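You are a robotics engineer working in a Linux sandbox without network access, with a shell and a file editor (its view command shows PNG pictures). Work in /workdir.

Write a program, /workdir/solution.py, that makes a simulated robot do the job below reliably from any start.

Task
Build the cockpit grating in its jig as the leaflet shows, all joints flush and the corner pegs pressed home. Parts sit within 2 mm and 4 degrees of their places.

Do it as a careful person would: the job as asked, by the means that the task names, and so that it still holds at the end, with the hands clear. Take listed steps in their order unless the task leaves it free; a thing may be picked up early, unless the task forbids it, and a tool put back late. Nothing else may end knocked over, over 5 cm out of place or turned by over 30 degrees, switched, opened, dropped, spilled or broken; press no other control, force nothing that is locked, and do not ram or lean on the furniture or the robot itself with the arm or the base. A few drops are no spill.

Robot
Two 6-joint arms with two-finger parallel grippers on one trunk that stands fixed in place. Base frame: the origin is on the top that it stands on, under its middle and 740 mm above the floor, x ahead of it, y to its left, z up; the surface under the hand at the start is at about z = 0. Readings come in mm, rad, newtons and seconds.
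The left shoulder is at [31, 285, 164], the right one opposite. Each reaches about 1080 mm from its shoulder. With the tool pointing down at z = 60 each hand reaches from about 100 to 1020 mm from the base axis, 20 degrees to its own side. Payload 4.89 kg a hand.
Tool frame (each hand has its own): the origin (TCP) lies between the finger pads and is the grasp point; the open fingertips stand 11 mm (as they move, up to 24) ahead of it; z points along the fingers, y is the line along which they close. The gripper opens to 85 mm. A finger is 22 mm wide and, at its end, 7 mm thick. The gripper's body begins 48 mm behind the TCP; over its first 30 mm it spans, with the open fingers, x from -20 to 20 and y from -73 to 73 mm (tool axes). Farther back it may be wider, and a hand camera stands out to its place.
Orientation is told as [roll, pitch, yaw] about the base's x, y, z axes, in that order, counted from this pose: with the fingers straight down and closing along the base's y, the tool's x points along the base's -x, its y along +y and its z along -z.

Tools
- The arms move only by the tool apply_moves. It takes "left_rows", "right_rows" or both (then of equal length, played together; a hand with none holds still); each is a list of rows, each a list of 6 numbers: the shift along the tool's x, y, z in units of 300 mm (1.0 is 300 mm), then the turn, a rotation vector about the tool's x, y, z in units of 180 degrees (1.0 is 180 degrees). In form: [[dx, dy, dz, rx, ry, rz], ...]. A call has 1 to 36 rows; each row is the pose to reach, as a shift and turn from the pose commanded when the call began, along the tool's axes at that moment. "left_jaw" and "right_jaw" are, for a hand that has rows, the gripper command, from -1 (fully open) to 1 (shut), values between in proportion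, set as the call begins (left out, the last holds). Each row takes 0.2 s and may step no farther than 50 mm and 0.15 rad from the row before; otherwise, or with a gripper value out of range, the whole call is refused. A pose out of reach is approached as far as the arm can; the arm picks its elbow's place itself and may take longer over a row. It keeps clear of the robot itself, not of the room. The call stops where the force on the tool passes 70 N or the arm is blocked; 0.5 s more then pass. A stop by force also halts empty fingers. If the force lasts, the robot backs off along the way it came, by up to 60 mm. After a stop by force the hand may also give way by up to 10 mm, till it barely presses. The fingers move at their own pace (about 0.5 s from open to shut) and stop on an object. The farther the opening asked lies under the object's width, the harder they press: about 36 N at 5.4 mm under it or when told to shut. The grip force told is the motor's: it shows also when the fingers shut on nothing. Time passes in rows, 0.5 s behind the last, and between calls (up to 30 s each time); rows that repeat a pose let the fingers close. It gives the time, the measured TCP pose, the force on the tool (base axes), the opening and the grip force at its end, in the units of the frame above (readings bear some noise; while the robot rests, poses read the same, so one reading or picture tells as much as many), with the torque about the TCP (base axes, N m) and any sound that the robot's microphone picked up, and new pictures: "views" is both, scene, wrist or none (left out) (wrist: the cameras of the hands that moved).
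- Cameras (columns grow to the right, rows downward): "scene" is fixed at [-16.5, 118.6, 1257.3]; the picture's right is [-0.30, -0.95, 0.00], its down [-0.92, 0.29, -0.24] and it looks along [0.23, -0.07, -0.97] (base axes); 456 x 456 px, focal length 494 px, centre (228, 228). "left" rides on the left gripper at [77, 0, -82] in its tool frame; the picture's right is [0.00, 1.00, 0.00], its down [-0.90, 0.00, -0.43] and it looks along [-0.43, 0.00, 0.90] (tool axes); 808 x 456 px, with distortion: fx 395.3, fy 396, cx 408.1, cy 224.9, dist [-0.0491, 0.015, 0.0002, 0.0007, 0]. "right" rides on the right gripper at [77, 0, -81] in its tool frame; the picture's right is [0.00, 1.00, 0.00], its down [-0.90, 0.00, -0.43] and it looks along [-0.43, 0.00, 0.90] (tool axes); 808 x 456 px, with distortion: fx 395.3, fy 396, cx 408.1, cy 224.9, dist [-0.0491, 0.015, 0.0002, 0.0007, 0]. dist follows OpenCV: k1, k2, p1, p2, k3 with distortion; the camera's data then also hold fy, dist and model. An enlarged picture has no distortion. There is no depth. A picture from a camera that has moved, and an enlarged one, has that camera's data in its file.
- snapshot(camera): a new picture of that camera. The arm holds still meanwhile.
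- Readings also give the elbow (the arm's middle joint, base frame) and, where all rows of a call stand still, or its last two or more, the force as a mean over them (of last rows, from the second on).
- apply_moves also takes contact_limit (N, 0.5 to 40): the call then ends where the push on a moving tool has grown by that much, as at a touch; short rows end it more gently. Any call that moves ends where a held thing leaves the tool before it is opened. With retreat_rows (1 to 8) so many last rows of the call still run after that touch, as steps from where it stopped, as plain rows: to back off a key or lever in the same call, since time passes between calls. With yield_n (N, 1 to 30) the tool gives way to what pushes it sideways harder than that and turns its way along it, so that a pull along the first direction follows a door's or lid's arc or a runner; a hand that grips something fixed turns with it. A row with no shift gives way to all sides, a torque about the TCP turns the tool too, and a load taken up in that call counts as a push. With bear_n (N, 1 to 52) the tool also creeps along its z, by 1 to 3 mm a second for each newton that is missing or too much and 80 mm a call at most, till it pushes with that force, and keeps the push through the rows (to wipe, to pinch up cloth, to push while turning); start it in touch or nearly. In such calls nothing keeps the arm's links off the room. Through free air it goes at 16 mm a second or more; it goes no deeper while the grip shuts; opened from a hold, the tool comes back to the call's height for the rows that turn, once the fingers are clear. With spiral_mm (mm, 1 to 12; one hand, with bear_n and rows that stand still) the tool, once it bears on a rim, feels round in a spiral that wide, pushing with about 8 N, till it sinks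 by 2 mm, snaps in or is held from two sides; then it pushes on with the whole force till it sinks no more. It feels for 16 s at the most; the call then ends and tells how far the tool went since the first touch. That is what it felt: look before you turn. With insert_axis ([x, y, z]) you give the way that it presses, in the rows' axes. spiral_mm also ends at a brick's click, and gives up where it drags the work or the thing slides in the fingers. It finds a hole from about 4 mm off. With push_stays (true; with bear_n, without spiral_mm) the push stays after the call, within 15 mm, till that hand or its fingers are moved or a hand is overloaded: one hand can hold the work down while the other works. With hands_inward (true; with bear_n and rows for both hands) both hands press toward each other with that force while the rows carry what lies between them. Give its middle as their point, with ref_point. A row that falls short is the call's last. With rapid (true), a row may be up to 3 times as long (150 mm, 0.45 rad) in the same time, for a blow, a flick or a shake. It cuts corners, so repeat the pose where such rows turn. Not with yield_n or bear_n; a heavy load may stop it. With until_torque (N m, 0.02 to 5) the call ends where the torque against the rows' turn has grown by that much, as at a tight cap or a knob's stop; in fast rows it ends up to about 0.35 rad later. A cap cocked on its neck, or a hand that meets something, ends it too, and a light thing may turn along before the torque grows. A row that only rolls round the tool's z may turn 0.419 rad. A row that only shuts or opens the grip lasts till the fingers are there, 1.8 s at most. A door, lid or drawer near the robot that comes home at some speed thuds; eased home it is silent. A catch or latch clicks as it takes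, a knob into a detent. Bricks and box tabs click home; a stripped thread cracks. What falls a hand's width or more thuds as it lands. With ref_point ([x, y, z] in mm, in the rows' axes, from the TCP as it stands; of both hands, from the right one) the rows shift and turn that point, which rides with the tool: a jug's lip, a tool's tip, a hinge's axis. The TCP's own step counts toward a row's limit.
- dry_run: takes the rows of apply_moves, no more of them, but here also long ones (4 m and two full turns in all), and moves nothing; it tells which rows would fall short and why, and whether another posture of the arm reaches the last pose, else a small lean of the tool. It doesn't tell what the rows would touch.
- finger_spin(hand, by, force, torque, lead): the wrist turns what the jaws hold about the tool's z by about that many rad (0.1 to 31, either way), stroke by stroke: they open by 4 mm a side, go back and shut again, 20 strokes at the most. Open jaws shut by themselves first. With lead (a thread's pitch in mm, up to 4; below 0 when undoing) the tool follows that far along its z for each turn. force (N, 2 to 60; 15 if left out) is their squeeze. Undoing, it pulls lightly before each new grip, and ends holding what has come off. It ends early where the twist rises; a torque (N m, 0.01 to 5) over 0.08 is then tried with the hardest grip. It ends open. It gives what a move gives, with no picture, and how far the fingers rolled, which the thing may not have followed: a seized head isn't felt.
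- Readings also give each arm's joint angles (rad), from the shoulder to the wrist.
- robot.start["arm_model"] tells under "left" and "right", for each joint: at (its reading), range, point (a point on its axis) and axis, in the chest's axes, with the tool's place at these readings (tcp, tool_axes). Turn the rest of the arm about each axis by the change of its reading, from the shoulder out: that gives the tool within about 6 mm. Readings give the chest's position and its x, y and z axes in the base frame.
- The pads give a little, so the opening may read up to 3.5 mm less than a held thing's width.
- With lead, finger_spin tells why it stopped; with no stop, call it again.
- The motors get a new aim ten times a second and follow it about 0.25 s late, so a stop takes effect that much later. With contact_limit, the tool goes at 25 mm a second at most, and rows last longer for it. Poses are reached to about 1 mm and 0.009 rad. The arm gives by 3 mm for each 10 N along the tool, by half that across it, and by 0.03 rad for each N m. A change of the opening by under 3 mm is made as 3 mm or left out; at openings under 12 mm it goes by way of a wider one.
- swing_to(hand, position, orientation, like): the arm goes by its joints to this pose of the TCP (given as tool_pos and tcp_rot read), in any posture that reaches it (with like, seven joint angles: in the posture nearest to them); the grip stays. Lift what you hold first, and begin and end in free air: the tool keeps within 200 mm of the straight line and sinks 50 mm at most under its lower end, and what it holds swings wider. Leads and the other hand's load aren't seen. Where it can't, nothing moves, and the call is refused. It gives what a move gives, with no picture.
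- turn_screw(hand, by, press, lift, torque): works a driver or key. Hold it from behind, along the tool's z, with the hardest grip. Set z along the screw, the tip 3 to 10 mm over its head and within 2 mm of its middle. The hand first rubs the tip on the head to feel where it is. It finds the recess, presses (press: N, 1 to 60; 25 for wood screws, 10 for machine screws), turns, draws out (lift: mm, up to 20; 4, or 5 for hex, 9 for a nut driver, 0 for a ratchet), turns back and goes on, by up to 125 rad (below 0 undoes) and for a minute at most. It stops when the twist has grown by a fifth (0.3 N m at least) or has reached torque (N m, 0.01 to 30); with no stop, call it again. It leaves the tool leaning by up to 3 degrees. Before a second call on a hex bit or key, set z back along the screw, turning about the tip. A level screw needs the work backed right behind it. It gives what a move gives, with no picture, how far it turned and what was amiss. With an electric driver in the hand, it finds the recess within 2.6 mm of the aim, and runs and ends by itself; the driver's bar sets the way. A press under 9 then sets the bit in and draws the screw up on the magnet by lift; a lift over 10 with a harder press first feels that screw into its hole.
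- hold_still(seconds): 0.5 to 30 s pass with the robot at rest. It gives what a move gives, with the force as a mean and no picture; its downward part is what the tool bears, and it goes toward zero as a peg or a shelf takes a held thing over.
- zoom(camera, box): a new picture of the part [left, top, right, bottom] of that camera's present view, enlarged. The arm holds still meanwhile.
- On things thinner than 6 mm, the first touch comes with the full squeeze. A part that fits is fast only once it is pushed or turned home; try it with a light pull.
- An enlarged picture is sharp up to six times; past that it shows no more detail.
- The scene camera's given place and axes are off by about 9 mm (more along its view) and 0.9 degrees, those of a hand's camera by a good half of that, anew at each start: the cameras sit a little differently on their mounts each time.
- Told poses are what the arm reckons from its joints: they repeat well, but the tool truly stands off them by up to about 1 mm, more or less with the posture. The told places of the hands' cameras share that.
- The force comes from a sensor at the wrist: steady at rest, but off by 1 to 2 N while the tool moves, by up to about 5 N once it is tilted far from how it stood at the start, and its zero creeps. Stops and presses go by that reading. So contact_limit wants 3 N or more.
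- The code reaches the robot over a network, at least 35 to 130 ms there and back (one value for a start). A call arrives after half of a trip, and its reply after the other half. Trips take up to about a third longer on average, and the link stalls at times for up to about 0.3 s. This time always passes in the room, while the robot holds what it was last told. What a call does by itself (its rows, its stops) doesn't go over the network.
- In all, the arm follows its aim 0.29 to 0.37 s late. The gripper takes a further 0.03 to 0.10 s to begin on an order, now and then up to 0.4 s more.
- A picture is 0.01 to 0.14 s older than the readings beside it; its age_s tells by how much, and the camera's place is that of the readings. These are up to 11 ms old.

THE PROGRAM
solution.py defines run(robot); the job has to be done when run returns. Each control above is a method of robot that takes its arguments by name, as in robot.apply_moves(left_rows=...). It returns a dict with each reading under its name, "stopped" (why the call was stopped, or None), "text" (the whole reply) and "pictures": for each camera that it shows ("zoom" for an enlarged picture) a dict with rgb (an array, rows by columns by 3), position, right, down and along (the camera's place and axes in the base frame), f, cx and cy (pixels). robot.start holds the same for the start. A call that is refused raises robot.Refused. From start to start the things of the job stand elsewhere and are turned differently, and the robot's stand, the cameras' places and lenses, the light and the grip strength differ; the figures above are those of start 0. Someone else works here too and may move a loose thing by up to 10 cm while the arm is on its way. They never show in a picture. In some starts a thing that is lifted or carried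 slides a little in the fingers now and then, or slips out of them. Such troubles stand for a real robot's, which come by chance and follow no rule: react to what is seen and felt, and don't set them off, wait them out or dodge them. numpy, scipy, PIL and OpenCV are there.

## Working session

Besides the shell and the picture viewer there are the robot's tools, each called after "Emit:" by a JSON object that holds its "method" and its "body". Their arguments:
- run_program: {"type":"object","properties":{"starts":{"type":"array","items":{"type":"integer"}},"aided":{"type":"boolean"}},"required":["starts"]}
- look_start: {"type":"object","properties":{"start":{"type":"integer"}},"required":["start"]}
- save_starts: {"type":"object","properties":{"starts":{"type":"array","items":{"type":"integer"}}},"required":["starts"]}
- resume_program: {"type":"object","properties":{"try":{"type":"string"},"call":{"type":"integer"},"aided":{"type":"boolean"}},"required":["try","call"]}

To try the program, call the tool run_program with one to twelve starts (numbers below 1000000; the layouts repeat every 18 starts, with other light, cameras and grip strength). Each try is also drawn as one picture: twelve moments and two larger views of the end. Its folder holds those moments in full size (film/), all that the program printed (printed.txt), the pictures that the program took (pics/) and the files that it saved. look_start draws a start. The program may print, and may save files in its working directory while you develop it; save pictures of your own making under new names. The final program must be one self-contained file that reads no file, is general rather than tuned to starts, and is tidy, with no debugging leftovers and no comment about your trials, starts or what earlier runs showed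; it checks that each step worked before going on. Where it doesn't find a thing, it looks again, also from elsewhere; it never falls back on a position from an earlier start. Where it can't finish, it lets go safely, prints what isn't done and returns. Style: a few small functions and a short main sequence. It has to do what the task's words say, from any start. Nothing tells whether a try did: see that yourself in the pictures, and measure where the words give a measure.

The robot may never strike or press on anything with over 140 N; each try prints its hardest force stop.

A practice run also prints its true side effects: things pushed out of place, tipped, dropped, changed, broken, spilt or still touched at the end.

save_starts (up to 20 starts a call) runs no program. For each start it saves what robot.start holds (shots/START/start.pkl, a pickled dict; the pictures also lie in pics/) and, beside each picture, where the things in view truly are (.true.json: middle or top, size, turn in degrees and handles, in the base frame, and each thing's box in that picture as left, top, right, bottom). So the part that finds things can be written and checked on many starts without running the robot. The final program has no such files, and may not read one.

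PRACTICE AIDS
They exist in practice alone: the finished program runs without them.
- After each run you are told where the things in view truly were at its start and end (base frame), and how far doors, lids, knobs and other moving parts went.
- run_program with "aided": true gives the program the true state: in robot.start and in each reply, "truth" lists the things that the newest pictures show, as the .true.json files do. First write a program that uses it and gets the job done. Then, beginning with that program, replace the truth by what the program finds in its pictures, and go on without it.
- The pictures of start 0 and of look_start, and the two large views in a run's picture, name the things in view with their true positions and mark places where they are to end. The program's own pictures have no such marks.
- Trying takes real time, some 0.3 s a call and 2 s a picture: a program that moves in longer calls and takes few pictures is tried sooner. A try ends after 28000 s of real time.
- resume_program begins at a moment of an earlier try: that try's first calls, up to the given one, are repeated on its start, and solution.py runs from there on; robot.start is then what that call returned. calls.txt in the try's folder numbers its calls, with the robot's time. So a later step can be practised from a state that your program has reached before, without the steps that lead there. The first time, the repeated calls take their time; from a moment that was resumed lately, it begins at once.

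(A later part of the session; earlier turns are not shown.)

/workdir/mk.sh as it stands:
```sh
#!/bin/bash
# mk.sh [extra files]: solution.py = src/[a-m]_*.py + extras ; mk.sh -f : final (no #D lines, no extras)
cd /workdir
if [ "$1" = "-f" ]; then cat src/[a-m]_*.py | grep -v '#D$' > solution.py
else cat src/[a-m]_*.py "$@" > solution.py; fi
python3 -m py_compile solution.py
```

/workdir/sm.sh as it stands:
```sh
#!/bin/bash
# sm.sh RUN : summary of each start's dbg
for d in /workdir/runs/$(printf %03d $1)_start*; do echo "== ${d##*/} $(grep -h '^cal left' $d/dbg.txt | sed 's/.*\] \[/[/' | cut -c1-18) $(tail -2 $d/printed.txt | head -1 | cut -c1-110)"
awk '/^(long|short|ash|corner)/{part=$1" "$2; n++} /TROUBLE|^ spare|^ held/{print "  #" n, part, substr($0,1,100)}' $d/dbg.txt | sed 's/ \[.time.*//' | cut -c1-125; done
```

Emit:
{"method": "run_program", "body": {"starts": [338,339,340,341,342,343,344,345,346,347,348,349]}}

```text
start 338: the program ran to its end; ended at 1573 s after 883 calls; force stops 0; side effects: none; picture: runs/057_start338/film.png
truly, at the start (base frame, mm): long frame rail middle [319.0, 267.0, 10.0], turned -3.0 degrees; long frame rail middle [343.0, 330.0, 10.0], turned 0.0 degrees; long batten middle [412.0, 370.0, 10.0], turned 0.0 degrees; long batten middle [480.0, 409.0, 10.0], turned 179.0 degrees; long batten middle [419.0, 562.0, 10.0], turned 0.0 degrees; short frame rail middle [530.0, 186.0, 10.0], turned 95.0 degrees; short frame rail middle [177.0, 50.0, 10.0], turned -160.0 degrees; short batten middle [331.0, -129.0, 10.0], turned 9.0 degrees; ash batten middle [271.0, -265.0, 10.0], turned 28.0 degrees; short batten middle [459.0, -234.0, 10.0], turned -89.0 degrees; ash batten middle [309.0, -356.0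, 10.0], turned 1.0 degrees; short batten middle [366.0, -409.0, 10.0], turned 1.0 degrees; corner peg middle [404.0, -236.0, 5.0], turned 67.0 degrees; corner peg middle [537.0, -7.0, 5.0], turned 111.0 degrees; corner peg middle [467.0, -474.0, 5.0], turned -159.0 degrees; corner peg middle [312.0, -459.0, 5.0], turned 33.0 degrees
truly, at the end (base frame, mm): long frame rail middle [310.0, 50.0, 25.0], turned -90.0 degrees; long frame rail middle [480.0, 50.0, 25.0], turned -90.0 degrees; long batten middle [355.0, 50.0, 25.0], turned 90.0 degrees; long batten middle [435.0, 50.0, 25.0], turned 90.0 degrees; long batten middle [395.0, 50.0, 25.0], turned 90.0 degrees; short frame rail middle [396.0, 175.0, 25.0], turned -180.0 degrees; short frame rail middle [396.0, -75.0, 25.0], turned 180.0 degrees; short batten middle [395.0, -30.0, 25.0], turned 0.0 degrees; ash batten middle [395.0, 10.0, 25.0], turned 180.0 degrees; short batten middle [395.0, 50.0, 25.0], turned 0.0 degrees; ash batten middle [395.0, 90.0, 25.0], turned 180.0 degrees; short batten middle [395.0, 130.0, 25.0], turned 0.0 degrees; corner peg middle [481.0, 175.0, 33.0], turned -82.0 degrees; corner peg middle [311.0, -75.0, 33.0], turned 103.0 degrees; corner peg middle [310.0, 175.0, 33.0], turned -81.0 degrees; corner peg middle [481.0, -75.0, 33.0], turned -99.0 degrees
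The grating is built.
real 734 pics 132

start 339: the program ran to its end; ended at 1348 s after 709 calls; force stops 0; side effects: none; picture: runs/057_start339/film.png
truly, at the start (base frame, mm): long frame rail middle [376.0, 203.0, 10.0], turned -4.0 degrees; long frame rail middle [325.0, 272.0, 10.0], turned -4.0 degrees; long batten middle [333.0, 334.0, 10.0], turned 180.0 degrees; long batten middle [370.0, 371.0, 10.0], turned 0.0 degrees; long batten middle [355.0, 511.0, 10.0], turned 132.0 degrees; short frame rail middle [192.0, 18.0, 10.0], turned -69.0 degrees; short frame rail middle [254.0, -178.0, 10.0], turned 0.0 degrees; short batten middle [264.0, -225.0, 10.0], turned 4.0 degrees; ash batten middle [335.0, -295.0, 10.0], turned 11.0 degrees; short batten middle [330.0, -350.0, 10.0], turned 0.0 degrees; ash batten middle [293.0, -415.0, 10.0], turned 2.0 degrees; short batten middle [384.0, -554.0, 10.0], turned -10.0 degrees; corner peg middle [555.0, -13.0, 5.0], turned 45.0 degrees; corner peg middle [557.0, -223.0, 5.0], turned -39.0 degrees; corner peg middle [528.0, -137.0, 5.0], turned -61.0 degrees; corner peg middle [548.0, -323.0, 5.0], turned -132.0 degrees
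truly, at the end (base frame, mm): long frame rail middle [480.0, 0.0, 25.0], turned -90.0 degrees; long frame rail middle [310.0, 0.0, 25.0], turned -90.0 degrees; long batten middle [395.0, 0.0, 25.0], turned -90.0 degrees; long batten middle [355.0, 0.0, 25.0], turned -90.0 degrees; long batten middle [435.0, 0.0, 25.0], turned 90.0 degrees; short frame rail middle [395.0, 125.0, 25.0], turned 0.0 degrees; short frame rail middle [396.0, -125.0, 25.0], turned 0.0 degrees; short batten middle [395.0, -80.0, 25.0], turned 0.0 degrees; ash batten middle [395.0, 40.0, 25.0], turned 0.0 degrees; short batten middle [395.0, 80.0, 25.0], turned 0.0 degrees; ash batten middle [395.0, -40.0, 25.0], turned 0.0 degrees; short batten middle [395.0, 0.0, 25.0], turned 0.0 degrees; corner peg middle [310.0, 125.0, 33.0], turned -100.0 degrees; corner peg middle [311.0, -125.0, 33.0], turned -82.0 degrees; corner peg middle [481.0, -125.0, 33.0], turned -122.0 degrees; corner peg middle [480.0, 125.0, 33.0], turned -99.0 degrees
The grating is built.
real 650 pics 98

start 340: the program ran to its end; ended at 1504 s after 828 calls; force stops 0; side effects: none; picture: runs/057_start340/film.png
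truly, at the start (base frame, mm): long frame rail middle [340.0, 192.0, 10.0], turned 7.0 degrees; long frame rail middle [297.0, 272.0, 10.0], turned -3.0 degrees; long batten middle [445.0, 357.0, 10.0], turned 9.0 degrees; long batten middle [387.0, 467.0, 10.0], turned 4.0 degrees; long batten middle [387.0, 419.0, 10.0], turned 0.0 degrees; short frame rail middle [224.0, 44.0, 10.0], turned -78.0 degrees; short frame rail middle [331.0, -192.0, 10.0], turned -10.0 degrees; short batten middle [352.0, -282.0, 10.0], turned 5.0 degrees; ash batten middle [133.0, -191.0, 10.0], turned -74.0 degrees; short batten middle [474.0, -502.0, 10.0], turned 46.0 degrees; ash batten middle [425.0, -391.0, 10.0], turned 178.0 degrees; short batten middle [272.0, -463.0, 10.0], turned 79.0 degrees; corner peg middle [425.0, -344.0, 5.0], turned -40.0 degrees; corner peg middle [314.0, -324.0, 5.0], turned -90.0 degrees; corner peg middle [556.0, -162.0, 5.0], turned 68.0 degrees; corner peg middle [537.0, -213.0, 5.0], turned -27.0 degrees
truly, at the end (base frame, mm): long frame rail middle [480.0, 0.0, 25.0], turned 90.0 degrees; long frame rail middle [310.0, 0.0, 25.0], turned -90.0 degrees; long batten middle [435.0, 0.0, 25.0], turned 90.0 degrees; long batten middle [395.0, 0.0, 25.0], turned 90.0 degrees; long batten middle [355.0, 0.0, 25.0], turned 90.0 degrees; short frame rail middle [396.0, -125.0, 25.0], turned 0.0 degrees; short frame rail middle [395.0, 125.0, 25.0], turned 0.0 degrees; short batten middle [395.0, 0.0, 25.0], turned 0.0 degrees; ash batten middle [395.0, -40.0, 25.0], turned 0.0 degrees; short batten middle [395.0, 80.0, 25.0], turned 0.0 degrees; ash batten middle [395.0, 40.0, 25.0], turned -180.0 degrees; short batten middle [395.0, -80.0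, 25.0], turned 0.0 degrees; corner peg middle [480.0, 125.0, 33.0], turned -79.0 degrees; corner peg middle [311.0, 125.0, 33.0], turned -100.0 degrees; corner peg middle [481.0, -125.0, 33.0], turned -98.0 degrees; corner peg middle [311.0, -125.0, 33.0], turned -100.0 degrees
long frame rail: the right arm was held up: stopped in row 4 (right hand): the held thing left the tool; the commanded pose is now the measured one
short batten: the right arm was held up: stopped in row 6 (right hand): the held thing left the tool; the commanded pose is now the measured one
The grating is built.
real 743 pics 119

start 341: the program ran to its end; ended at 1405 s after 766 calls; force stops 0; side effects: none; picture: runs/057_start341/film.png
truly, at the start (base frame, mm): long frame rail middle [228.0, 39.0, 10.0], turned 3.0 degrees; long frame rail middle [375.0, 111.0, 10.0], turned 1.0 degrees; long batten middle [320.0, 184.0, 10.0], turned -5.0 degrees; long batten middle [391.0, 346.0, 10.0], turned 20.0 degrees; long batten middle [290.0, 251.0, 10.0], turned -1.0 degrees; short frame rail middle [161.0, -215.0, 10.0], turned -62.0 degrees; short frame rail middle [336.0, -339.0, 10.0], turned 8.0 degrees; short batten middle [343.0, -401.0, 10.0], turned -6.0 degrees; ash batten middle [309.0, -453.0, 10.0], turned 3.0 degrees; short batten middle [318.0, -504.0, 10.0], turned 3.0 degrees; ash batten middle [231.0, -569.0, 10.0], turned -13.0 degrees; short batten middle [307.0, -691.0, 10.0], turned -136.0 degrees; corner peg middle [262.0, -208.0, 5.0], turned 154.0 degrees; corner peg middle [542.0, -365.0, 5.0], turned 99.0 degrees; corner peg middle [557.0, -510.0, 5.0], turned -123.0 degrees; corner peg middle [659.0, -376.0, 5.0], turned 154.0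 degrees
truly, at the end (base frame, mm): long frame rail middle [480.0, -150.0, 25.0], turned 90.0 degrees; long frame rail middle [310.0, -150.0, 25.0], turned 90.0 degrees; long batten middle [435.0, -150.0, 25.0], turned -90.0 degrees; long batten middle [395.0, -150.0, 25.0], turned 90.0 degrees; long batten middle [355.0, -150.0, 25.0], turned 90.0 degrees; short frame rail middle [396.0, -275.0, 25.0], turned 0.0 degrees; short frame rail middle [396.0, -25.0, 25.0], turned 0.0 degrees; short batten middle [395.0, -150.0, 25.0], turned 0.0 degrees; ash batten middle [395.0, -190.0, 25.0], turned -180.0 degrees; short batten middle [395.0, -70.0, 25.0], turned 0.0 degrees; ash batten middle [395.0, -110.0, 25.0], turned -180.0 degrees; short batten middle [395.0, -230.0, 25.0], turned -180.0 degrees; corner peg middle [481.0, -275.0, 33.0], turned 100.0 degrees; corner peg middle [480.0, -25.0, 33.0], turned -80.0 degrees; corner peg middle [311.0, -25.0, 33.0], turned -82.0 degrees; corner peg middle [311.0, -275.0, 33.0], turned -98.0 degrees
The grating is built.
real 656 pics 117

start 342: the program ran to its end; ended at 1350 s after 749 calls; force stops 0; side effects: none; picture: runs/057_start342/film.png
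truly, at the start (base frame, mm): long frame rail middle [436.0, 243.0, 10.0], turned -1.0 degrees; long frame rail middle [424.0, 316.0, 10.0], turned 177.0 degrees; long batten middle [334.0, 369.0, 10.0], turned 2.0 degrees; long batten middle [365.0, 440.0, 10.0], turned 5.0 degrees; short frame rail middle [217.0, 53.0, 10.0], turned -89.0 degrees; short frame rail middle [336.0, -141.0, 10.0], turned -3.0 degrees; short batten middle [551.0, -37.0, 10.0], turned 87.0 degrees; ash batten middle [327.0, -219.0, 10.0], turned 17.0 degrees; short batten middle [96.0, -146.0, 10.0], turned 53.0 degrees; ash batten middle [259.0, -442.0, 10.0], turned 39.0 degrees; short batten middle [449.0, -441.0, 10.0], turned 37.0 degrees; corner peg middle [589.0, -209.0, 5.0], turned 51.0 degrees; corner peg middle [632.0, -248.0, 5.0], turned -88.0 degrees; corner peg middle [625.0, -289.0, 5.0], turned -132.0 degrees; leaflet middle [699.0, 74.0, 133.0], turned -93.0 degrees; wooden mallet middle [730.0, -500.0, 30.0], turned -80.0 degrees
truly, at the end (base frame, mm): long frame rail middle [310.0, 50.0, 25.0], turned -90.0 degrees; long frame rail middle [480.0, 50.0, 25.0], turned 90.0 degrees; long batten middle [355.0, 50.0, 25.0], turned -90.0 degrees; long batten middle [395.0, 50.0, 25.0], turned -90.0 degrees; long batten middle [435.0, 50.0, 25.0], turned 90.0 degrees; short frame rail middle [396.0, -75.0, 25.0], turned 0.0 degrees; short frame rail middle [395.0, 175.0, 25.0], turned 0.0 degrees; short batten middle [395.0, -30.0, 25.0], turned 0.0 degrees; ash batten middle [395.0, 90.0, 25.0], turned 0.0 degrees; short batten middle [395.0, 50.0, 25.0], turned 0.0 degrees; ash batten middle [395.0, 10.0, 25.0], turned 0.0 degrees; short batten middle [395.0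, 130.0, 25.0], turned 0.0 degrees; corner peg middle [481.0, -75.0, 33.0], turned -101.0 degrees; corner peg middle [480.0, 175.0, 33.0], turned -102.0 degrees; corner peg middle [310.0, 175.0, 33.0], turned -100.0 degrees; corner peg middle [311.0, -75.0, 33.0], turned 168.0 degrees
corner peg: the fingers did not close on it
The grating is built.
real 672 pics 106

start 343: the program ran to its end; ended at 1306 s after 708 calls; force stops 0; side effects: none; picture: runs/057_start343/film.png
truly, at the start (base frame, mm): long frame rail middle [349.0, 318.0, 10.0], turned 174.0 degrees; long frame rail middle [434.0, 381.0, 10.0], turned 179.0 degrees; long batten middle [391.0, 459.0, 10.0], turned 4.0 degrees; long batten middle [400.0, 590.0, 10.0], turned 173.0 degrees; long batten middle [407.0, 512.0, 10.0], turned 3.0 degrees; short frame rail middle [236.0, 94.0, 10.0], turned -100.0 degrees; short frame rail middle [374.0, -83.0, 10.0], turned 8.0 degrees; short batten middle [270.0, -162.0, 10.0], turned 2.0 degrees; ash batten middle [330.0, -203.0, 10.0], turned 0.0 degrees; short batten middle [353.0, -253.0, 10.0], turned 0.0 degrees; ash batten middle [287.0, -293.0, 10.0], turned -1.0 degrees; short batten middle [468.0, -423.0, 10.0], turned 82.0 degrees; corner peg middle [601.0, -254.0, 5.0], turned 27.0 degrees; corner peg middle [573.0, -193.0, 5.0], turned -50.0 degrees; leaflet middle [657.0, 112.0, 133.0], turned -99.0 degrees
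truly, at the end (base frame, mm): long frame rail middle [480.0, 100.0, 25.0], turned 90.0 degrees; long frame rail middle [310.0, 100.0, 25.0], turned 90.0 degrees; long batten middle [395.0, 100.0, 25.0], turned 90.0 degrees; long batten middle [355.0, 100.0, 25.0], turned 90.0 degrees; long batten middle [435.0, 100.0, 25.0], turned 90.0 degrees; short frame rail middle [395.0, 225.0, 25.0], turned 180.0 degrees; short frame rail middle [396.0, -25.0, 25.0], turned 0.0 degrees; short batten middle [395.0, 180.0, 25.0], turned 0.0 degrees; ash batten middle [395.0, 140.0, 25.0], turned 0.0 degrees; short batten middle [395.0, 100.0, 25.0], turned 0.0 degrees; ash batten middle [395.0, 60.0, 25.0], turned 0.0 degrees; short batten middle [395.0, 20.0, 25.0], turned 180.0 degrees; corner peg middle [310.0, -25.0, 33.0], turned -98.0 degrees; corner peg middle [480.0, 225.0, 33.0], turned -99.0 degrees; corner peg middle [311.0, 225.0, 33.0], turned -99.0 degrees; leaflet middle [657.0, 112.0, 133.0], turned -99.0 degrees
long batten: the fingers did not close on it
The grating is built.
real 636 pics 101

start 344: the program ran to its end; ended at 1531 s after 874 calls; force stops 0; side effects: none; picture: runs/057_start344/film.png
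truly, at the start (base frame, mm): long frame rail middle [361.0, 269.0, 10.0], turned 0.0 degrees; long frame rail middle [374.0, 340.0, 10.0], turned -3.0 degrees; long batten middle [382.0, 551.0, 10.0], turned 2.0 degrees; long batten middle [451.0, 409.0, 10.0], turned 6.0 degrees; long batten middle [321.0, 469.0, 10.0], turned -6.0 degrees; short frame rail middle [165.0, 201.0, 10.0], turned -93.0 degrees; short frame rail middle [607.0, -232.0, 10.0], turned -96.0 degrees; short batten middle [307.0, -200.0, 10.0], turned 3.0 degrees; ash batten middle [252.0, -275.0, 10.0], turned -2.0 degrees; short batten middle [195.0, -131.0, 10.0], turned 3.0 degrees; ash batten middle [331.0, -346.0, 10.0], turned -3.0 degrees; short batten middle [319.0, -394.0, 10.0], turned 2.0 degrees; corner peg middle [532.0, -113.0, 5.0], turned -120.0 degrees; corner peg middle [409.0, -305.0, 5.0], turned -81.0 degrees; corner peg middle [405.0, -148.0, 5.0], turned 114.0 degrees; corner peg middle [182.0, -329.0, 5.0], turned -174.0 degrees
truly, at the end (base frame, mm): long frame rail middle [310.0, 50.0, 25.0], turned 90.0 degrees; long frame rail middle [480.0, 50.0, 25.0], turned -90.0 degrees; long batten middle [355.0, 50.0, 25.0], turned 90.0 degrees; long batten middle [395.0, 50.0, 25.0], turned -90.0 degrees; long batten middle [435.0, 50.0, 25.0], turned -90.0 degrees; short frame rail middle [396.0, -75.0, 25.0], turned -180.0 degrees; short frame rail middle [395.0, 175.0, 25.0], turned -180.0 degrees; short batten middle [395.0, 130.0, 25.0], turned 0.0 degrees; ash batten middle [395.0, 10.0, 25.0], turned 0.0 degrees; short batten middle [395.0, 50.0, 25.0], turned 0.0 degrees; ash batten middle [395.0, 90.0, 25.0], turned 0.0 degrees; short batten middle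 [395.0, -30.0, 25.0], turned 180.0 degrees; corner peg middle [311.0, -75.0, 33.0], turned -99.0 degrees; corner peg middle [311.0, 175.0, 33.0], turned -101.0 degrees; corner peg middle [481.0, 175.0, 33.0], turned -99.0 degrees; corner peg middle [481.0, -75.0, 33.0], turned 56.0 degrees
long batten: the left arm was held up: stopped in row 4 (left hand): the held thing left the tool; the commanded pose is now the measured one
short frame rail: the left arm was held up: stopped in row 8 (left hand): the held thing left the tool; the commanded pose is now the measured one
short batten: the right arm was held up: stopped in row 4 (right hand): the held thing left the tool; the commanded pose is now the measured one
The grating is built.
real 744 pics 127

start 345: the program ran to its end; ended at 1316 s after 743 calls; force stops 0; side effects: none; picture: runs/057_start345/film.png
truly, at the start (base frame, mm): long frame rail middle [310.0, 446.0, 10.0], turned 9.0 degrees; long frame rail middle [275.0, 527.0, 10.0], turned -1.0 degrees; long batten middle [392.0, 577.0, 10.0], turned -3.0 degrees; long batten middle [394.0, 634.0, 10.0], turned -3.0 degrees; long batten middle [257.0, 777.0, 10.0], turned -4.0 degrees; short frame rail middle [168.0, 237.0, 10.0], turned 77.0 degrees; short frame rail middle [351.0, 49.0, 10.0], turned -4.0 degrees; short batten middle [352.0, -46.0, 10.0], turned 4.0 degrees; ash batten middle [179.0, -197.0, 10.0], turned 6.0 degrees; short batten middle [257.0, -97.0, 10.0], turned -173.0 degrees; ash batten middle [264.0, -150.0, 10.0], turned 0.0 degrees; short batten middle [476.0, -209.0, 10.0], turned 170.0 degrees; corner peg middle [425.0, -100.0, 5.0], turned -101.0 degrees; corner peg middle [505.0,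 -155.0, 5.0], turned -72.0 degrees; corner peg middle [213.0, 83.0, 5.0], turned -137.0 degrees; corner peg middle [559.0, -153.0, 5.0], turned -80.0 degrees
truly, at the end (base frame, mm): long frame rail middle [480.0, 250.0, 25.0], turned -90.0 degrees; long frame rail middle [310.0, 250.0, 25.0], turned -90.0 degrees; long batten middle [395.0, 250.0, 25.0], turned -90.0 degrees; long batten middle [355.0, 250.0, 25.0], turned -90.0 degrees; long batten middle [435.0, 250.0, 25.0], turned -90.0 degrees; short frame rail middle [396.0, 125.0, 25.0], turned 0.0 degrees; short frame rail middle [396.0, 375.0, 25.0], turned 0.0 degrees; short batten middle [395.0, 250.0, 25.0], turned 0.0 degrees; ash batten middle [395.0, 210.0, 25.0], turned 0.0 degrees; short batten middle [395.0, 170.0, 25.0], turned 180.0 degrees; ash batten middle [395.0, 290.0, 25.0], turned 0.0 degrees; short batten middle [395.0, 330.0, 25.0], turned 180.0 degrees; corner peg middle [310.0, 375.0, 33.0], turned 99.0 degrees; corner peg middle [310.0, 125.0, 33.0], turned 99.0 degrees; leaflet middle [689.0, 361.0, 133.0], turned -83.0 degrees
The grating is built.
real 644 pics 108

start 346: the program ran to its end; ended at 1443 s after 778 calls; force stops 0; side effects: none; picture: runs/057_start346/film.png
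truly, at the start (base frame, mm): long frame rail middle [381.0, 59.0, 10.0], turned 9.0 degrees; long frame rail middle [427.0, 222.0, 10.0], turned 4.0 degrees; long batten middle [332.0, 143.0, 10.0], turned -5.0 degrees; long batten middle [374.0, 347.0, 10.0], turned 6.0 degrees; long batten middle [400.0, 279.0, 10.0], turned 3.0 degrees; short frame rail middle [190.0, -69.0, 10.0], turned -142.0 degrees; short frame rail middle [130.0, -258.0, 10.0], turned -170.0 degrees; short batten middle [287.0, -352.0, 10.0], turned -22.0 degrees; ash batten middle [317.0, -465.0, 10.0], turned 12.0 degrees; short batten middle [561.0, -327.0, 10.0], turned 95.0 degrees; ash batten middle [253.0, -549.0, 10.0], turned -4.0 degrees; short batten middle [207.0, -671.0, 10.0], turned 11.0 degrees; corner peg middle [455.0, -328.0, 5.0], turned 135.0 degrees; corner peg middle [454.0, -440.0, 5.0], turned 12.0 degrees; corner peg middle [437.0, -372.0, 5.0], turned -93.0 degrees; corner peg middle [330.0, -610.0, 5.0], turned 67.0 degrees
truly, at the end (base frame, mm): long frame rail middle [310.0, -150.0, 25.0], turned 90.0 degrees; long frame rail middle [480.0, -150.0, 25.0], turned 90.0 degrees; long batten middle [435.0, -150.0, 25.0], turned -90.0 degrees; long batten middle [395.0, -150.0, 25.0], turned 90.0 degrees; long batten middle [355.0, -150.0, 25.0], turned 90.0 degrees; short frame rail middle [396.0, -25.0, 25.0], turned -180.0 degrees; short frame rail middle [396.0, -275.0, 25.0], turned -180.0 degrees; short batten middle [395.0, -70.0, 25.0], turned 0.0 degrees; ash batten middle [395.0, -110.0, 25.0], turned -180.0 degrees; short batten middle [395.0, -230.0, 25.0], turned -180.0 degrees; ash batten middle [395.0, -190.0, 25.0], turned -180.0 degrees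; short batten middle [395.0, -150.0, 25.0], turned 0.0 degrees; corner peg middle [310.0, -25.0, 33.0], turned -78.0 degrees; corner peg middle [481.0, -275.0, 33.0], turned 128.0 degrees; corner peg middle [481.0, -25.0, 33.0], turned -104.0 degrees; corner peg middle [311.0, -275.0, 33.0], turned -98.0 degrees
long frame rail: it is no longer where it was seen
The grating is built.
real 689 pics 117

start 347: the program ran to its end; ended at 1508 s after 836 calls; force stops 0; side effects: none; picture: runs/057_start347/film.png
truly, at the start (base frame, mm): long frame rail middle [306.0, 325.0, 10.0], turned 178.0 degrees; long frame rail middle [293.0, 383.0, 10.0], turned 0.0 degrees; long batten middle [303.0, 469.0, 10.0], turned 11.0 degrees; long batten middle [443.0, 558.0, 10.0], turned -1.0 degrees; long batten middle [361.0, 632.0, 10.0], turned 14.0 degrees; short frame rail middle [239.0, 184.0, 10.0], turned 83.0 degrees; short frame rail middle [295.0, -32.0, 10.0], turned 5.0 degrees; short batten middle [308.0, -83.0, 10.0], turned -1.0 degrees; ash batten middle [332.0, -151.0, 10.0], turned -6.0 degrees; short batten middle [298.0, -205.0, 10.0], turned 3.0 degrees; ash batten middle [330.0, -247.0, 10.0], turned 0.0 degrees; short batten middle [356.0, -289.0, 10.0], turned 5.0 degrees; corner peg middle [566.0, -205.0, 5.0], turned -87.0 degrees; corner peg middle [565.0, 42.0, 5.0], turned -39.0 degrees; corner peg middle [455.0, -37.0, 5.0], turned -176.0 degrees; leaflet middle [701.0, 118.0, 133.0], turned -87.0 degrees
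truly, at the end (base frame, mm): long frame rail middle [310.0, 150.0, 25.0], turned 90.0 degrees; long frame rail middle [480.0, 150.0, 25.0], turned -90.0 degrees; long batten middle [435.0, 150.0, 25.0], turned -90.0 degrees; long batten middle [395.0, 150.0, 25.0], turned -90.0 degrees; long batten middle [355.0, 150.0, 25.0], turned 90.0 degrees; short frame rail middle [395.0, 275.0, 25.0], turned 0.0 degrees; short frame rail middle [396.0, 25.0, 25.0], turned 0.0 degrees; short batten middle [395.0, 150.0, 25.0], turned 0.0 degrees; ash batten middle [395.0, 110.0, 25.0], turned 0.0 degrees; short batten middle [395.0, 230.0, 25.0], turned 0.0 degrees; ash batten middle [395.0, 190.0, 25.0], turned 0.0 degrees; short batten middle [395.0, 70.0, 25.0], turned 0.0 degrees; corner peg middle [481.0, 25.0, 33.0], turned -98.0 degrees; corner peg middle [310.0, 275.0, 33.0], turned 11.0 degrees; corner peg middle [481.0, 275.0, 33.0], turned -98.0 degrees; corner peg middle [310.0, 25.0, 33.0], turned 98.0 degrees
ash batten: the right arm was held up: stopped in row 5 (right hand): the held thing left the tool; the commanded pose is now the measured one
ash batten: the right arm was held up: stopped in row 4 (right hand): the held thing left the tool; the commanded pose is now the measured one
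corner peg: the right arm was held up: stopped in row 23 (right hand): the held thing left the tool; the commanded pose is now the measured one
The grating is built.
real 722 pics 125

start 348: the program ran to its end; ended at 1668 s after 1151 calls; force stops 0; side effects: none; picture: runs/057_start348/film.png
truly, at the start (base frame, mm): long frame rail middle [377.0, 166.0, 10.0], turned -4.0 degrees; long frame rail middle [370.0, 218.0, 10.0], turned 0.0 degrees; long batten middle [353.0, 258.0, 10.0], turned 0.0 degrees; long batten middle [334.0, 442.0, 10.0], turned -7.0 degrees; long batten middle [229.0, 306.0, 10.0], turned -5.0 degrees; short frame rail middle [201.0, -105.0, 10.0], turned -73.0 degrees; short frame rail middle [309.0, -235.0, 10.0], turned -1.0 degrees; short batten middle [297.0, -300.0, 10.0], turned -4.0 degrees; ash batten middle [339.0, -368.0, 10.0], turned -8.0 degrees; short batten middle [488.0, -572.0, 10.0], turned -79.0 degrees; ash batten middle [357.0, -423.0, 10.0], turned -1.0 degrees; short batten middle [299.0, -491.0, 10.0], turned 172.0 degrees; corner peg middle [584.0, -324.0, 5.0], turned 74.0 degrees; leaflet middle [665.0, -31.0, 133.0], turned -85.0 degrees; wooden mallet middle [730.0, -600.0, 30.0], turned -80.0 degrees
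truly, at the end (base frame, mm): long frame rail middle [310.0, -50.0, 25.0], turned -90.0 degrees; long frame rail middle [480.0, -50.0, 25.0], turned 90.0 degrees; long batten middle [355.0, -50.0, 25.0], turned 90.0 degrees; long batten middle [435.0, -50.0, 25.0], turned -90.0 degrees; long batten middle [395.0, -50.0, 25.0], turned -90.0 degrees; short frame rail middle [395.0, -175.0, 25.0], turned 0.0 degrees; short frame rail middle [395.0, 75.0, 25.0], turned 0.0 degrees; short batten middle [395.0, -50.0, 25.0], turned 0.0 degrees; ash batten middle [395.0, -10.0, 25.0], turned 0.0 degrees; short batten middle [395.0, 30.0, 25.0], turned 0.0 degrees; ash batten middle [395.0, -90.0, 25.0], turned 0.0 degrees; short batten middle [395.0, -130.0, 25.0], turned 0.0 degrees; corner peg middle [311.0, 75.0, 33.0], turned -82.0 degrees; corner peg middle [310.0, -175.0, 33.0], turned -100.0 degrees; corner peg middle [480.0, 75.0, 33.0], turned -82.0 degrees; corner peg middle [481.0, -175.0, 33.0], turned 125.0 degrees
long batten: the fingers did not close on it
corner peg: the left arm was held up: out of reach
The grating is built.
real 800 pics 133

start 349: the program ran to its end; ended at 1489 s after 795 calls; force stops 0; side effects: none; picture: runs/057_start349/film.png
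truly, at the start (base frame, mm): long frame rail middle [75.0, 241.0, 10.0], turned -146.0 degrees; long frame rail middle [383.0, 607.0, 10.0], turned -6.0 degrees; long batten middle [429.0, 407.0, 10.0], turned 173.0 degrees; long batten middle [322.0, 470.0, 10.0], turned -4.0 degrees; long batten middle [199.0, 529.0, 10.0], turned 2.0 degrees; short frame rail middle [184.0, 27.0, 10.0], turned -82.0 degrees; short frame rail middle [260.0, -104.0, 10.0], turned 1.0 degrees; short batten middle [299.0, -199.0, 10.0], turned 6.0 degrees; ash batten middle [285.0, -426.0, 10.0], turned -28.0 degrees; short batten middle [260.0, -248.0, 10.0], turned 1.0 degrees; corner peg middle [500.0, 87.0, 5.0], turned -127.0 degrees; corner peg middle [465.0, -74.0, 5.0], turned -96.0 degrees; corner peg middle [540.0, -238.0, 5.0], turned 17.0 degrees; corner peg middle [510.0, 19.0, 5.0], turned 30.0 degrees; leaflet middle [647.0, 63.0, 133.0], turned -91.0 degrees; bar clamp middle [670.0, 630.0, 15.0], turned 86.0 degrees
truly, at the end (base frame, mm): long frame rail middle [260.0, 100.0, 25.0], turned -90.0 degrees; long frame rail middle [430.0, 100.0, 25.0], turned -90.0 degrees; long batten middle [385.0, 100.0, 25.0], turned 90.0 degrees; long batten middle [345.0, 100.0, 25.0], turned -90.0 degrees; long batten middle [305.0, 100.0, 25.0], turned -90.0 degrees; short frame rail middle [345.0, 225.0, 25.0], turned 0.0 degrees; short frame rail middle [345.0, -25.0, 25.0], turned 0.0 degrees; short batten middle [345.0, 180.0, 25.0], turned 0.0 degrees; ash batten middle [345.0, 140.0, 25.0], turned 0.0 degrees; short batten middle [345.0, 20.0, 25.0], turned 0.0 degrees; ash batten middle [345.0, 60.0, 25.0], turned 180.0 degrees; short batten middle [345.0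, 100.0, 25.0], turned 0.0 degrees; corner peg middle [430.0, 225.0, 33.0], turned 80.0 degrees; corner peg middle [431.0, -25.0, 33.0], turned -79.0 degrees; corner peg middle [260.0, -25.0, 33.0], turned -81.0 degrees; corner peg middle [260.0, 225.0, 33.0], turned 99.0 degrees
long batten: it is no longer where it was seen
long batten: the left arm was held up: stopped in row 21 (left hand): the held thing left the tool; the commanded pose is now the measured one
The grating is built.
real 687 pics 112
```

```bash
cd /workdir
./sm.sh 57 | grep -vE "spare|left the tool|held thing|^  #.* held " | cut -c1-110; grep -m1 -B7 "^ held" runs/057_start348/dbg.txt | cut -c1-330; grep -A14 "out of reach [0-9]" runs/057_start348/dbg.txt | grep -v dry | cut -c1-130; ./mk.sh -f; awk 'length>100{print FNR": "$0}' solution.py
```

```text
== 057_start338 [395.65  49.2   14 The grating is built.
  #9 short batten TROUBLE proud 9.62
  #9 short batten TROUBLE proud 9.37
== 057_start339 [395.12   0.17  15 The grating is built.
== 057_start340 [395.06   0.59  14 The grating is built.
== 057_start341 [ 395.23 -150.37   The grating is built.
== 057_start342 [393.97  50.05  15 The grating is built.
  #14 corner peg TROUBLE the fingers did not close on it 87
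== 057_start343 [394.76 100.08  14 The grating is built.
  #5 long batten TROUBLE the fingers did not close on it 39
== 057_start344 [393.84  50.16  14 The grating is built.
== 057_start345 [394.86 250.41  15 The grating is built.
== 057_start346 [ 395.24 -149.47   The grating is built.
  #2 long frame TROUBLE it is no longer where it was seen 24
== 057_start347 [394.71 150.49  15 The grating is built.
== 057_start348 [394.75 -48.89  14 The grating is built.
  #3 long batten TROUBLE the fingers did not close on it 29
== 057_start349 [344.61  99.97  14 The grating is built.
  #4 long batten TROUBLE it is no longer where it was seen 38
  dry right : row 6, 7 (row 6: the arm would meet the robot's body; short by 118.0 mm and 0.017 rad; no clear posture reaches the last 
  dry right : row 6, 7 (row 6: the arm would meet the robot's body; short by 108.0 mm and 0.017 rad; no clear posture reaches the last 
  dry left  row 8, 9, 10, 11 (row 8: the arm would meet the robot's body; short by 39.0 mm and 0.017 rad; no clear posture reaches the
  dry left  row 8, 9, 10, 11 (row 8: the arm would meet the robot's body; short by 38.0 mm and 0.017 rad; no clear posture reaches the
  dry left  row 8, 9, 10, 11 (row 8: the arm would meet the robot's body; short by 41.0 mm and 0.105 rad; no clear posture reaches the
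 plan left [  96.8 -303.9    0.     0.     0.   177.5] [-2.3  0.   1.3] doubt 0.0 slot [ 397.1  173.7   24.8    0.     0.  -105. ]
 hover [-0.6  0.3 -0.4  0.   0.  -0.5] 0.89 True 102
 held [ 100.3 -294.7   72.     0.     0.  -107.2] [ 100.2 -295.6   42.8    0.     0.  -108.1] ['left hand out of reach, approached as far as the arm can: row 1 (row 1: the arm would meet the other arm; short by 29.0 mm and 0.017 rad)', "left joints allow a turn about the tool's z of: [0.0, 0.0]"]
TROUBLE the left arm was held up: out of reach 103 ['time: 1252.5', 'time: 1216.5']
 examine 106 1 [ 118.7 -474.     3.4   -0.1  -14.7  -96.9] 0.45 True
 nothing at [  96.8 -303.9    0.     0.     0.    -2.5] 106
 examine 108 1 [  97.1 -303.8   -0.6   -0.1    1.2   -3. ] 0.89 True
 spare (array([-470]), array([165]))
101: LYING_PEG = Kind(PEG.name, "ash", 32, 10, 10, [carry(frame(-16, 0, 5, pitch=ACROSS), *PEG.shape)], 1)
194:                    for wide, thick, low, high in ((25, 10, -1, 12), (25, 16, 8, 45), (34, 45, 40, 60))]
366:                            for size in (kind.length / 2, kind.length / 2 + kind.width, kind.width / 2))
472:             poses += [frame(*p) @ inv(frame(*pivot)) for p in np.linspace(here, goal, count + 1)[1:]]
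623:         """Whether a hand and its wrist are clear of the wall, and of the leaflet that leans back."""
670:         view = arm.look_from(camera_at(x - back * np.cos(a), y - back * np.sin(a), z + height, pitch, a)
743:         return (agrees(match) and quality(match) > 0.68 and ash > 0.55 + 0.13 * over_the_jig(arm, pose)
747:     return quality(match) > 0.5 if over_the_jig(arm, pose) else agrees(match) and quality(match) > 0.62
872:     lows, highs = (np.array([bound(solid, axis=0) for solid in solids]) for bound in (np.min, np.max))
896:     of the jig, midway between the robot and the leaflet, with a bar level or else the hand upright."""
931:     taken = (view.likeness("mat") < 0.5) & ~view.cover(sight.pose, sight.kind.shape) & view.clear("mat")
1049:     """Empties a hand: a part that it still holds goes back to where it lay, or else straight down."""
1101:     """Lowers a bar into the mouth of its slot, feeling for it if need be. Gives whether it is in."""
1137:     """Presses a part home with the shut fingers. Gives whether they felt it at its proper height."""
1140:     arm = bench.use(max(bench.arms, key=lambda arm: (all(arm.suits(arm.jig @ spot) for spot in spots),
```

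```bash
cd /workdir && ls && cat mk.sh && awk 'length>100{print FILENAME":"FNR": "length": "$0}' solution.py
```

```text
__pycache__
base.py
cal.py
col.py
ed.py
geo.py
jigfit.py
lay.py
mk.sh
old
pics
rp.py
runs
shots
sm.sh
solution.py
src
start0
t.py
t1.py
t2.py
tmp
tr.py
v1.py
#!/bin/bash
# mk.sh [extra files]: solution.py = src/[a-m]_*.py + extras ; mk.sh -f : final (no #D lines, no extras)
cd /workdir
if [ "$1" = "-f" ]; then cat src/[a-m]_*.py | grep -v '#D$' > solution.py
else cat src/[a-m]_*.py "$@" > solution.py; fi
python3 -m py_compile solution.py
solution.py:101: 101: LYING_PEG = Kind(PEG.name, "ash", 32, 10, 10, [carry(frame(-16, 0, 5, pitch=ACROSS), *PEG.shape)], 1)
solution.py:194: 103:                    for wide, thick, low, high in ((25, 10, -1, 12), (25, 16, 8, 45), (34, 45, 40, 60))]
solution.py:366: 103:                            for size in (kind.length / 2, kind.length / 2 + kind.width, kind.width / 2))
solution.py:472: 101:             poses += [frame(*p) @ inv(frame(*pivot)) for p in np.linspace(here, goal, count + 1)[1:]]
solution.py:623: 101:         """Whether a hand and its wrist are clear of the wall, and of the leaflet that leans back."""
solution.py:670: 104:         view = arm.look_from(camera_at(x - back * np.cos(a), y - back * np.sin(a), z + height, pitch, a)
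solution.py:743: 103:         return (agrees(match) and quality(match) > 0.68 and ash > 0.55 + 0.13 * over_the_jig(arm, pose)
solution.py:747: 103:     return quality(match) > 0.5 if over_the_jig(arm, pose) else agrees(match) and quality(match) > 0.62
solution.py:872: 102:     lows, highs = (np.array([bound(solid, axis=0) for solid in solids]) for bound in (np.min, np.max))
solution.py:896: 103:     of the jig, midway between the robot and the leaflet, with a bar level or else the hand upright."""
solution.py:931: 104:     taken = (view.likeness("mat") < 0.5) & ~view.cover(sight.pose, sight.kind.shape) & view.clear("mat")
solution.py:1049: 102:     """Empties a hand: a part that it still holds goes back to where it lay, or else straight down."""
solution.py:1101: 101:     """Lowers a bar into the mouth of its slot, feeling for it if need be. Gives whether it is in."""
solution.py:1137: 101:     """Presses a part home with the shut fingers. Gives whether they felt it at its proper height."""
solution.py:1140: 102:     arm = bench.use(max(bench.arms, key=lambda arm: (all(arm.suits(arm.jig @ spot) for spot in spots),
```

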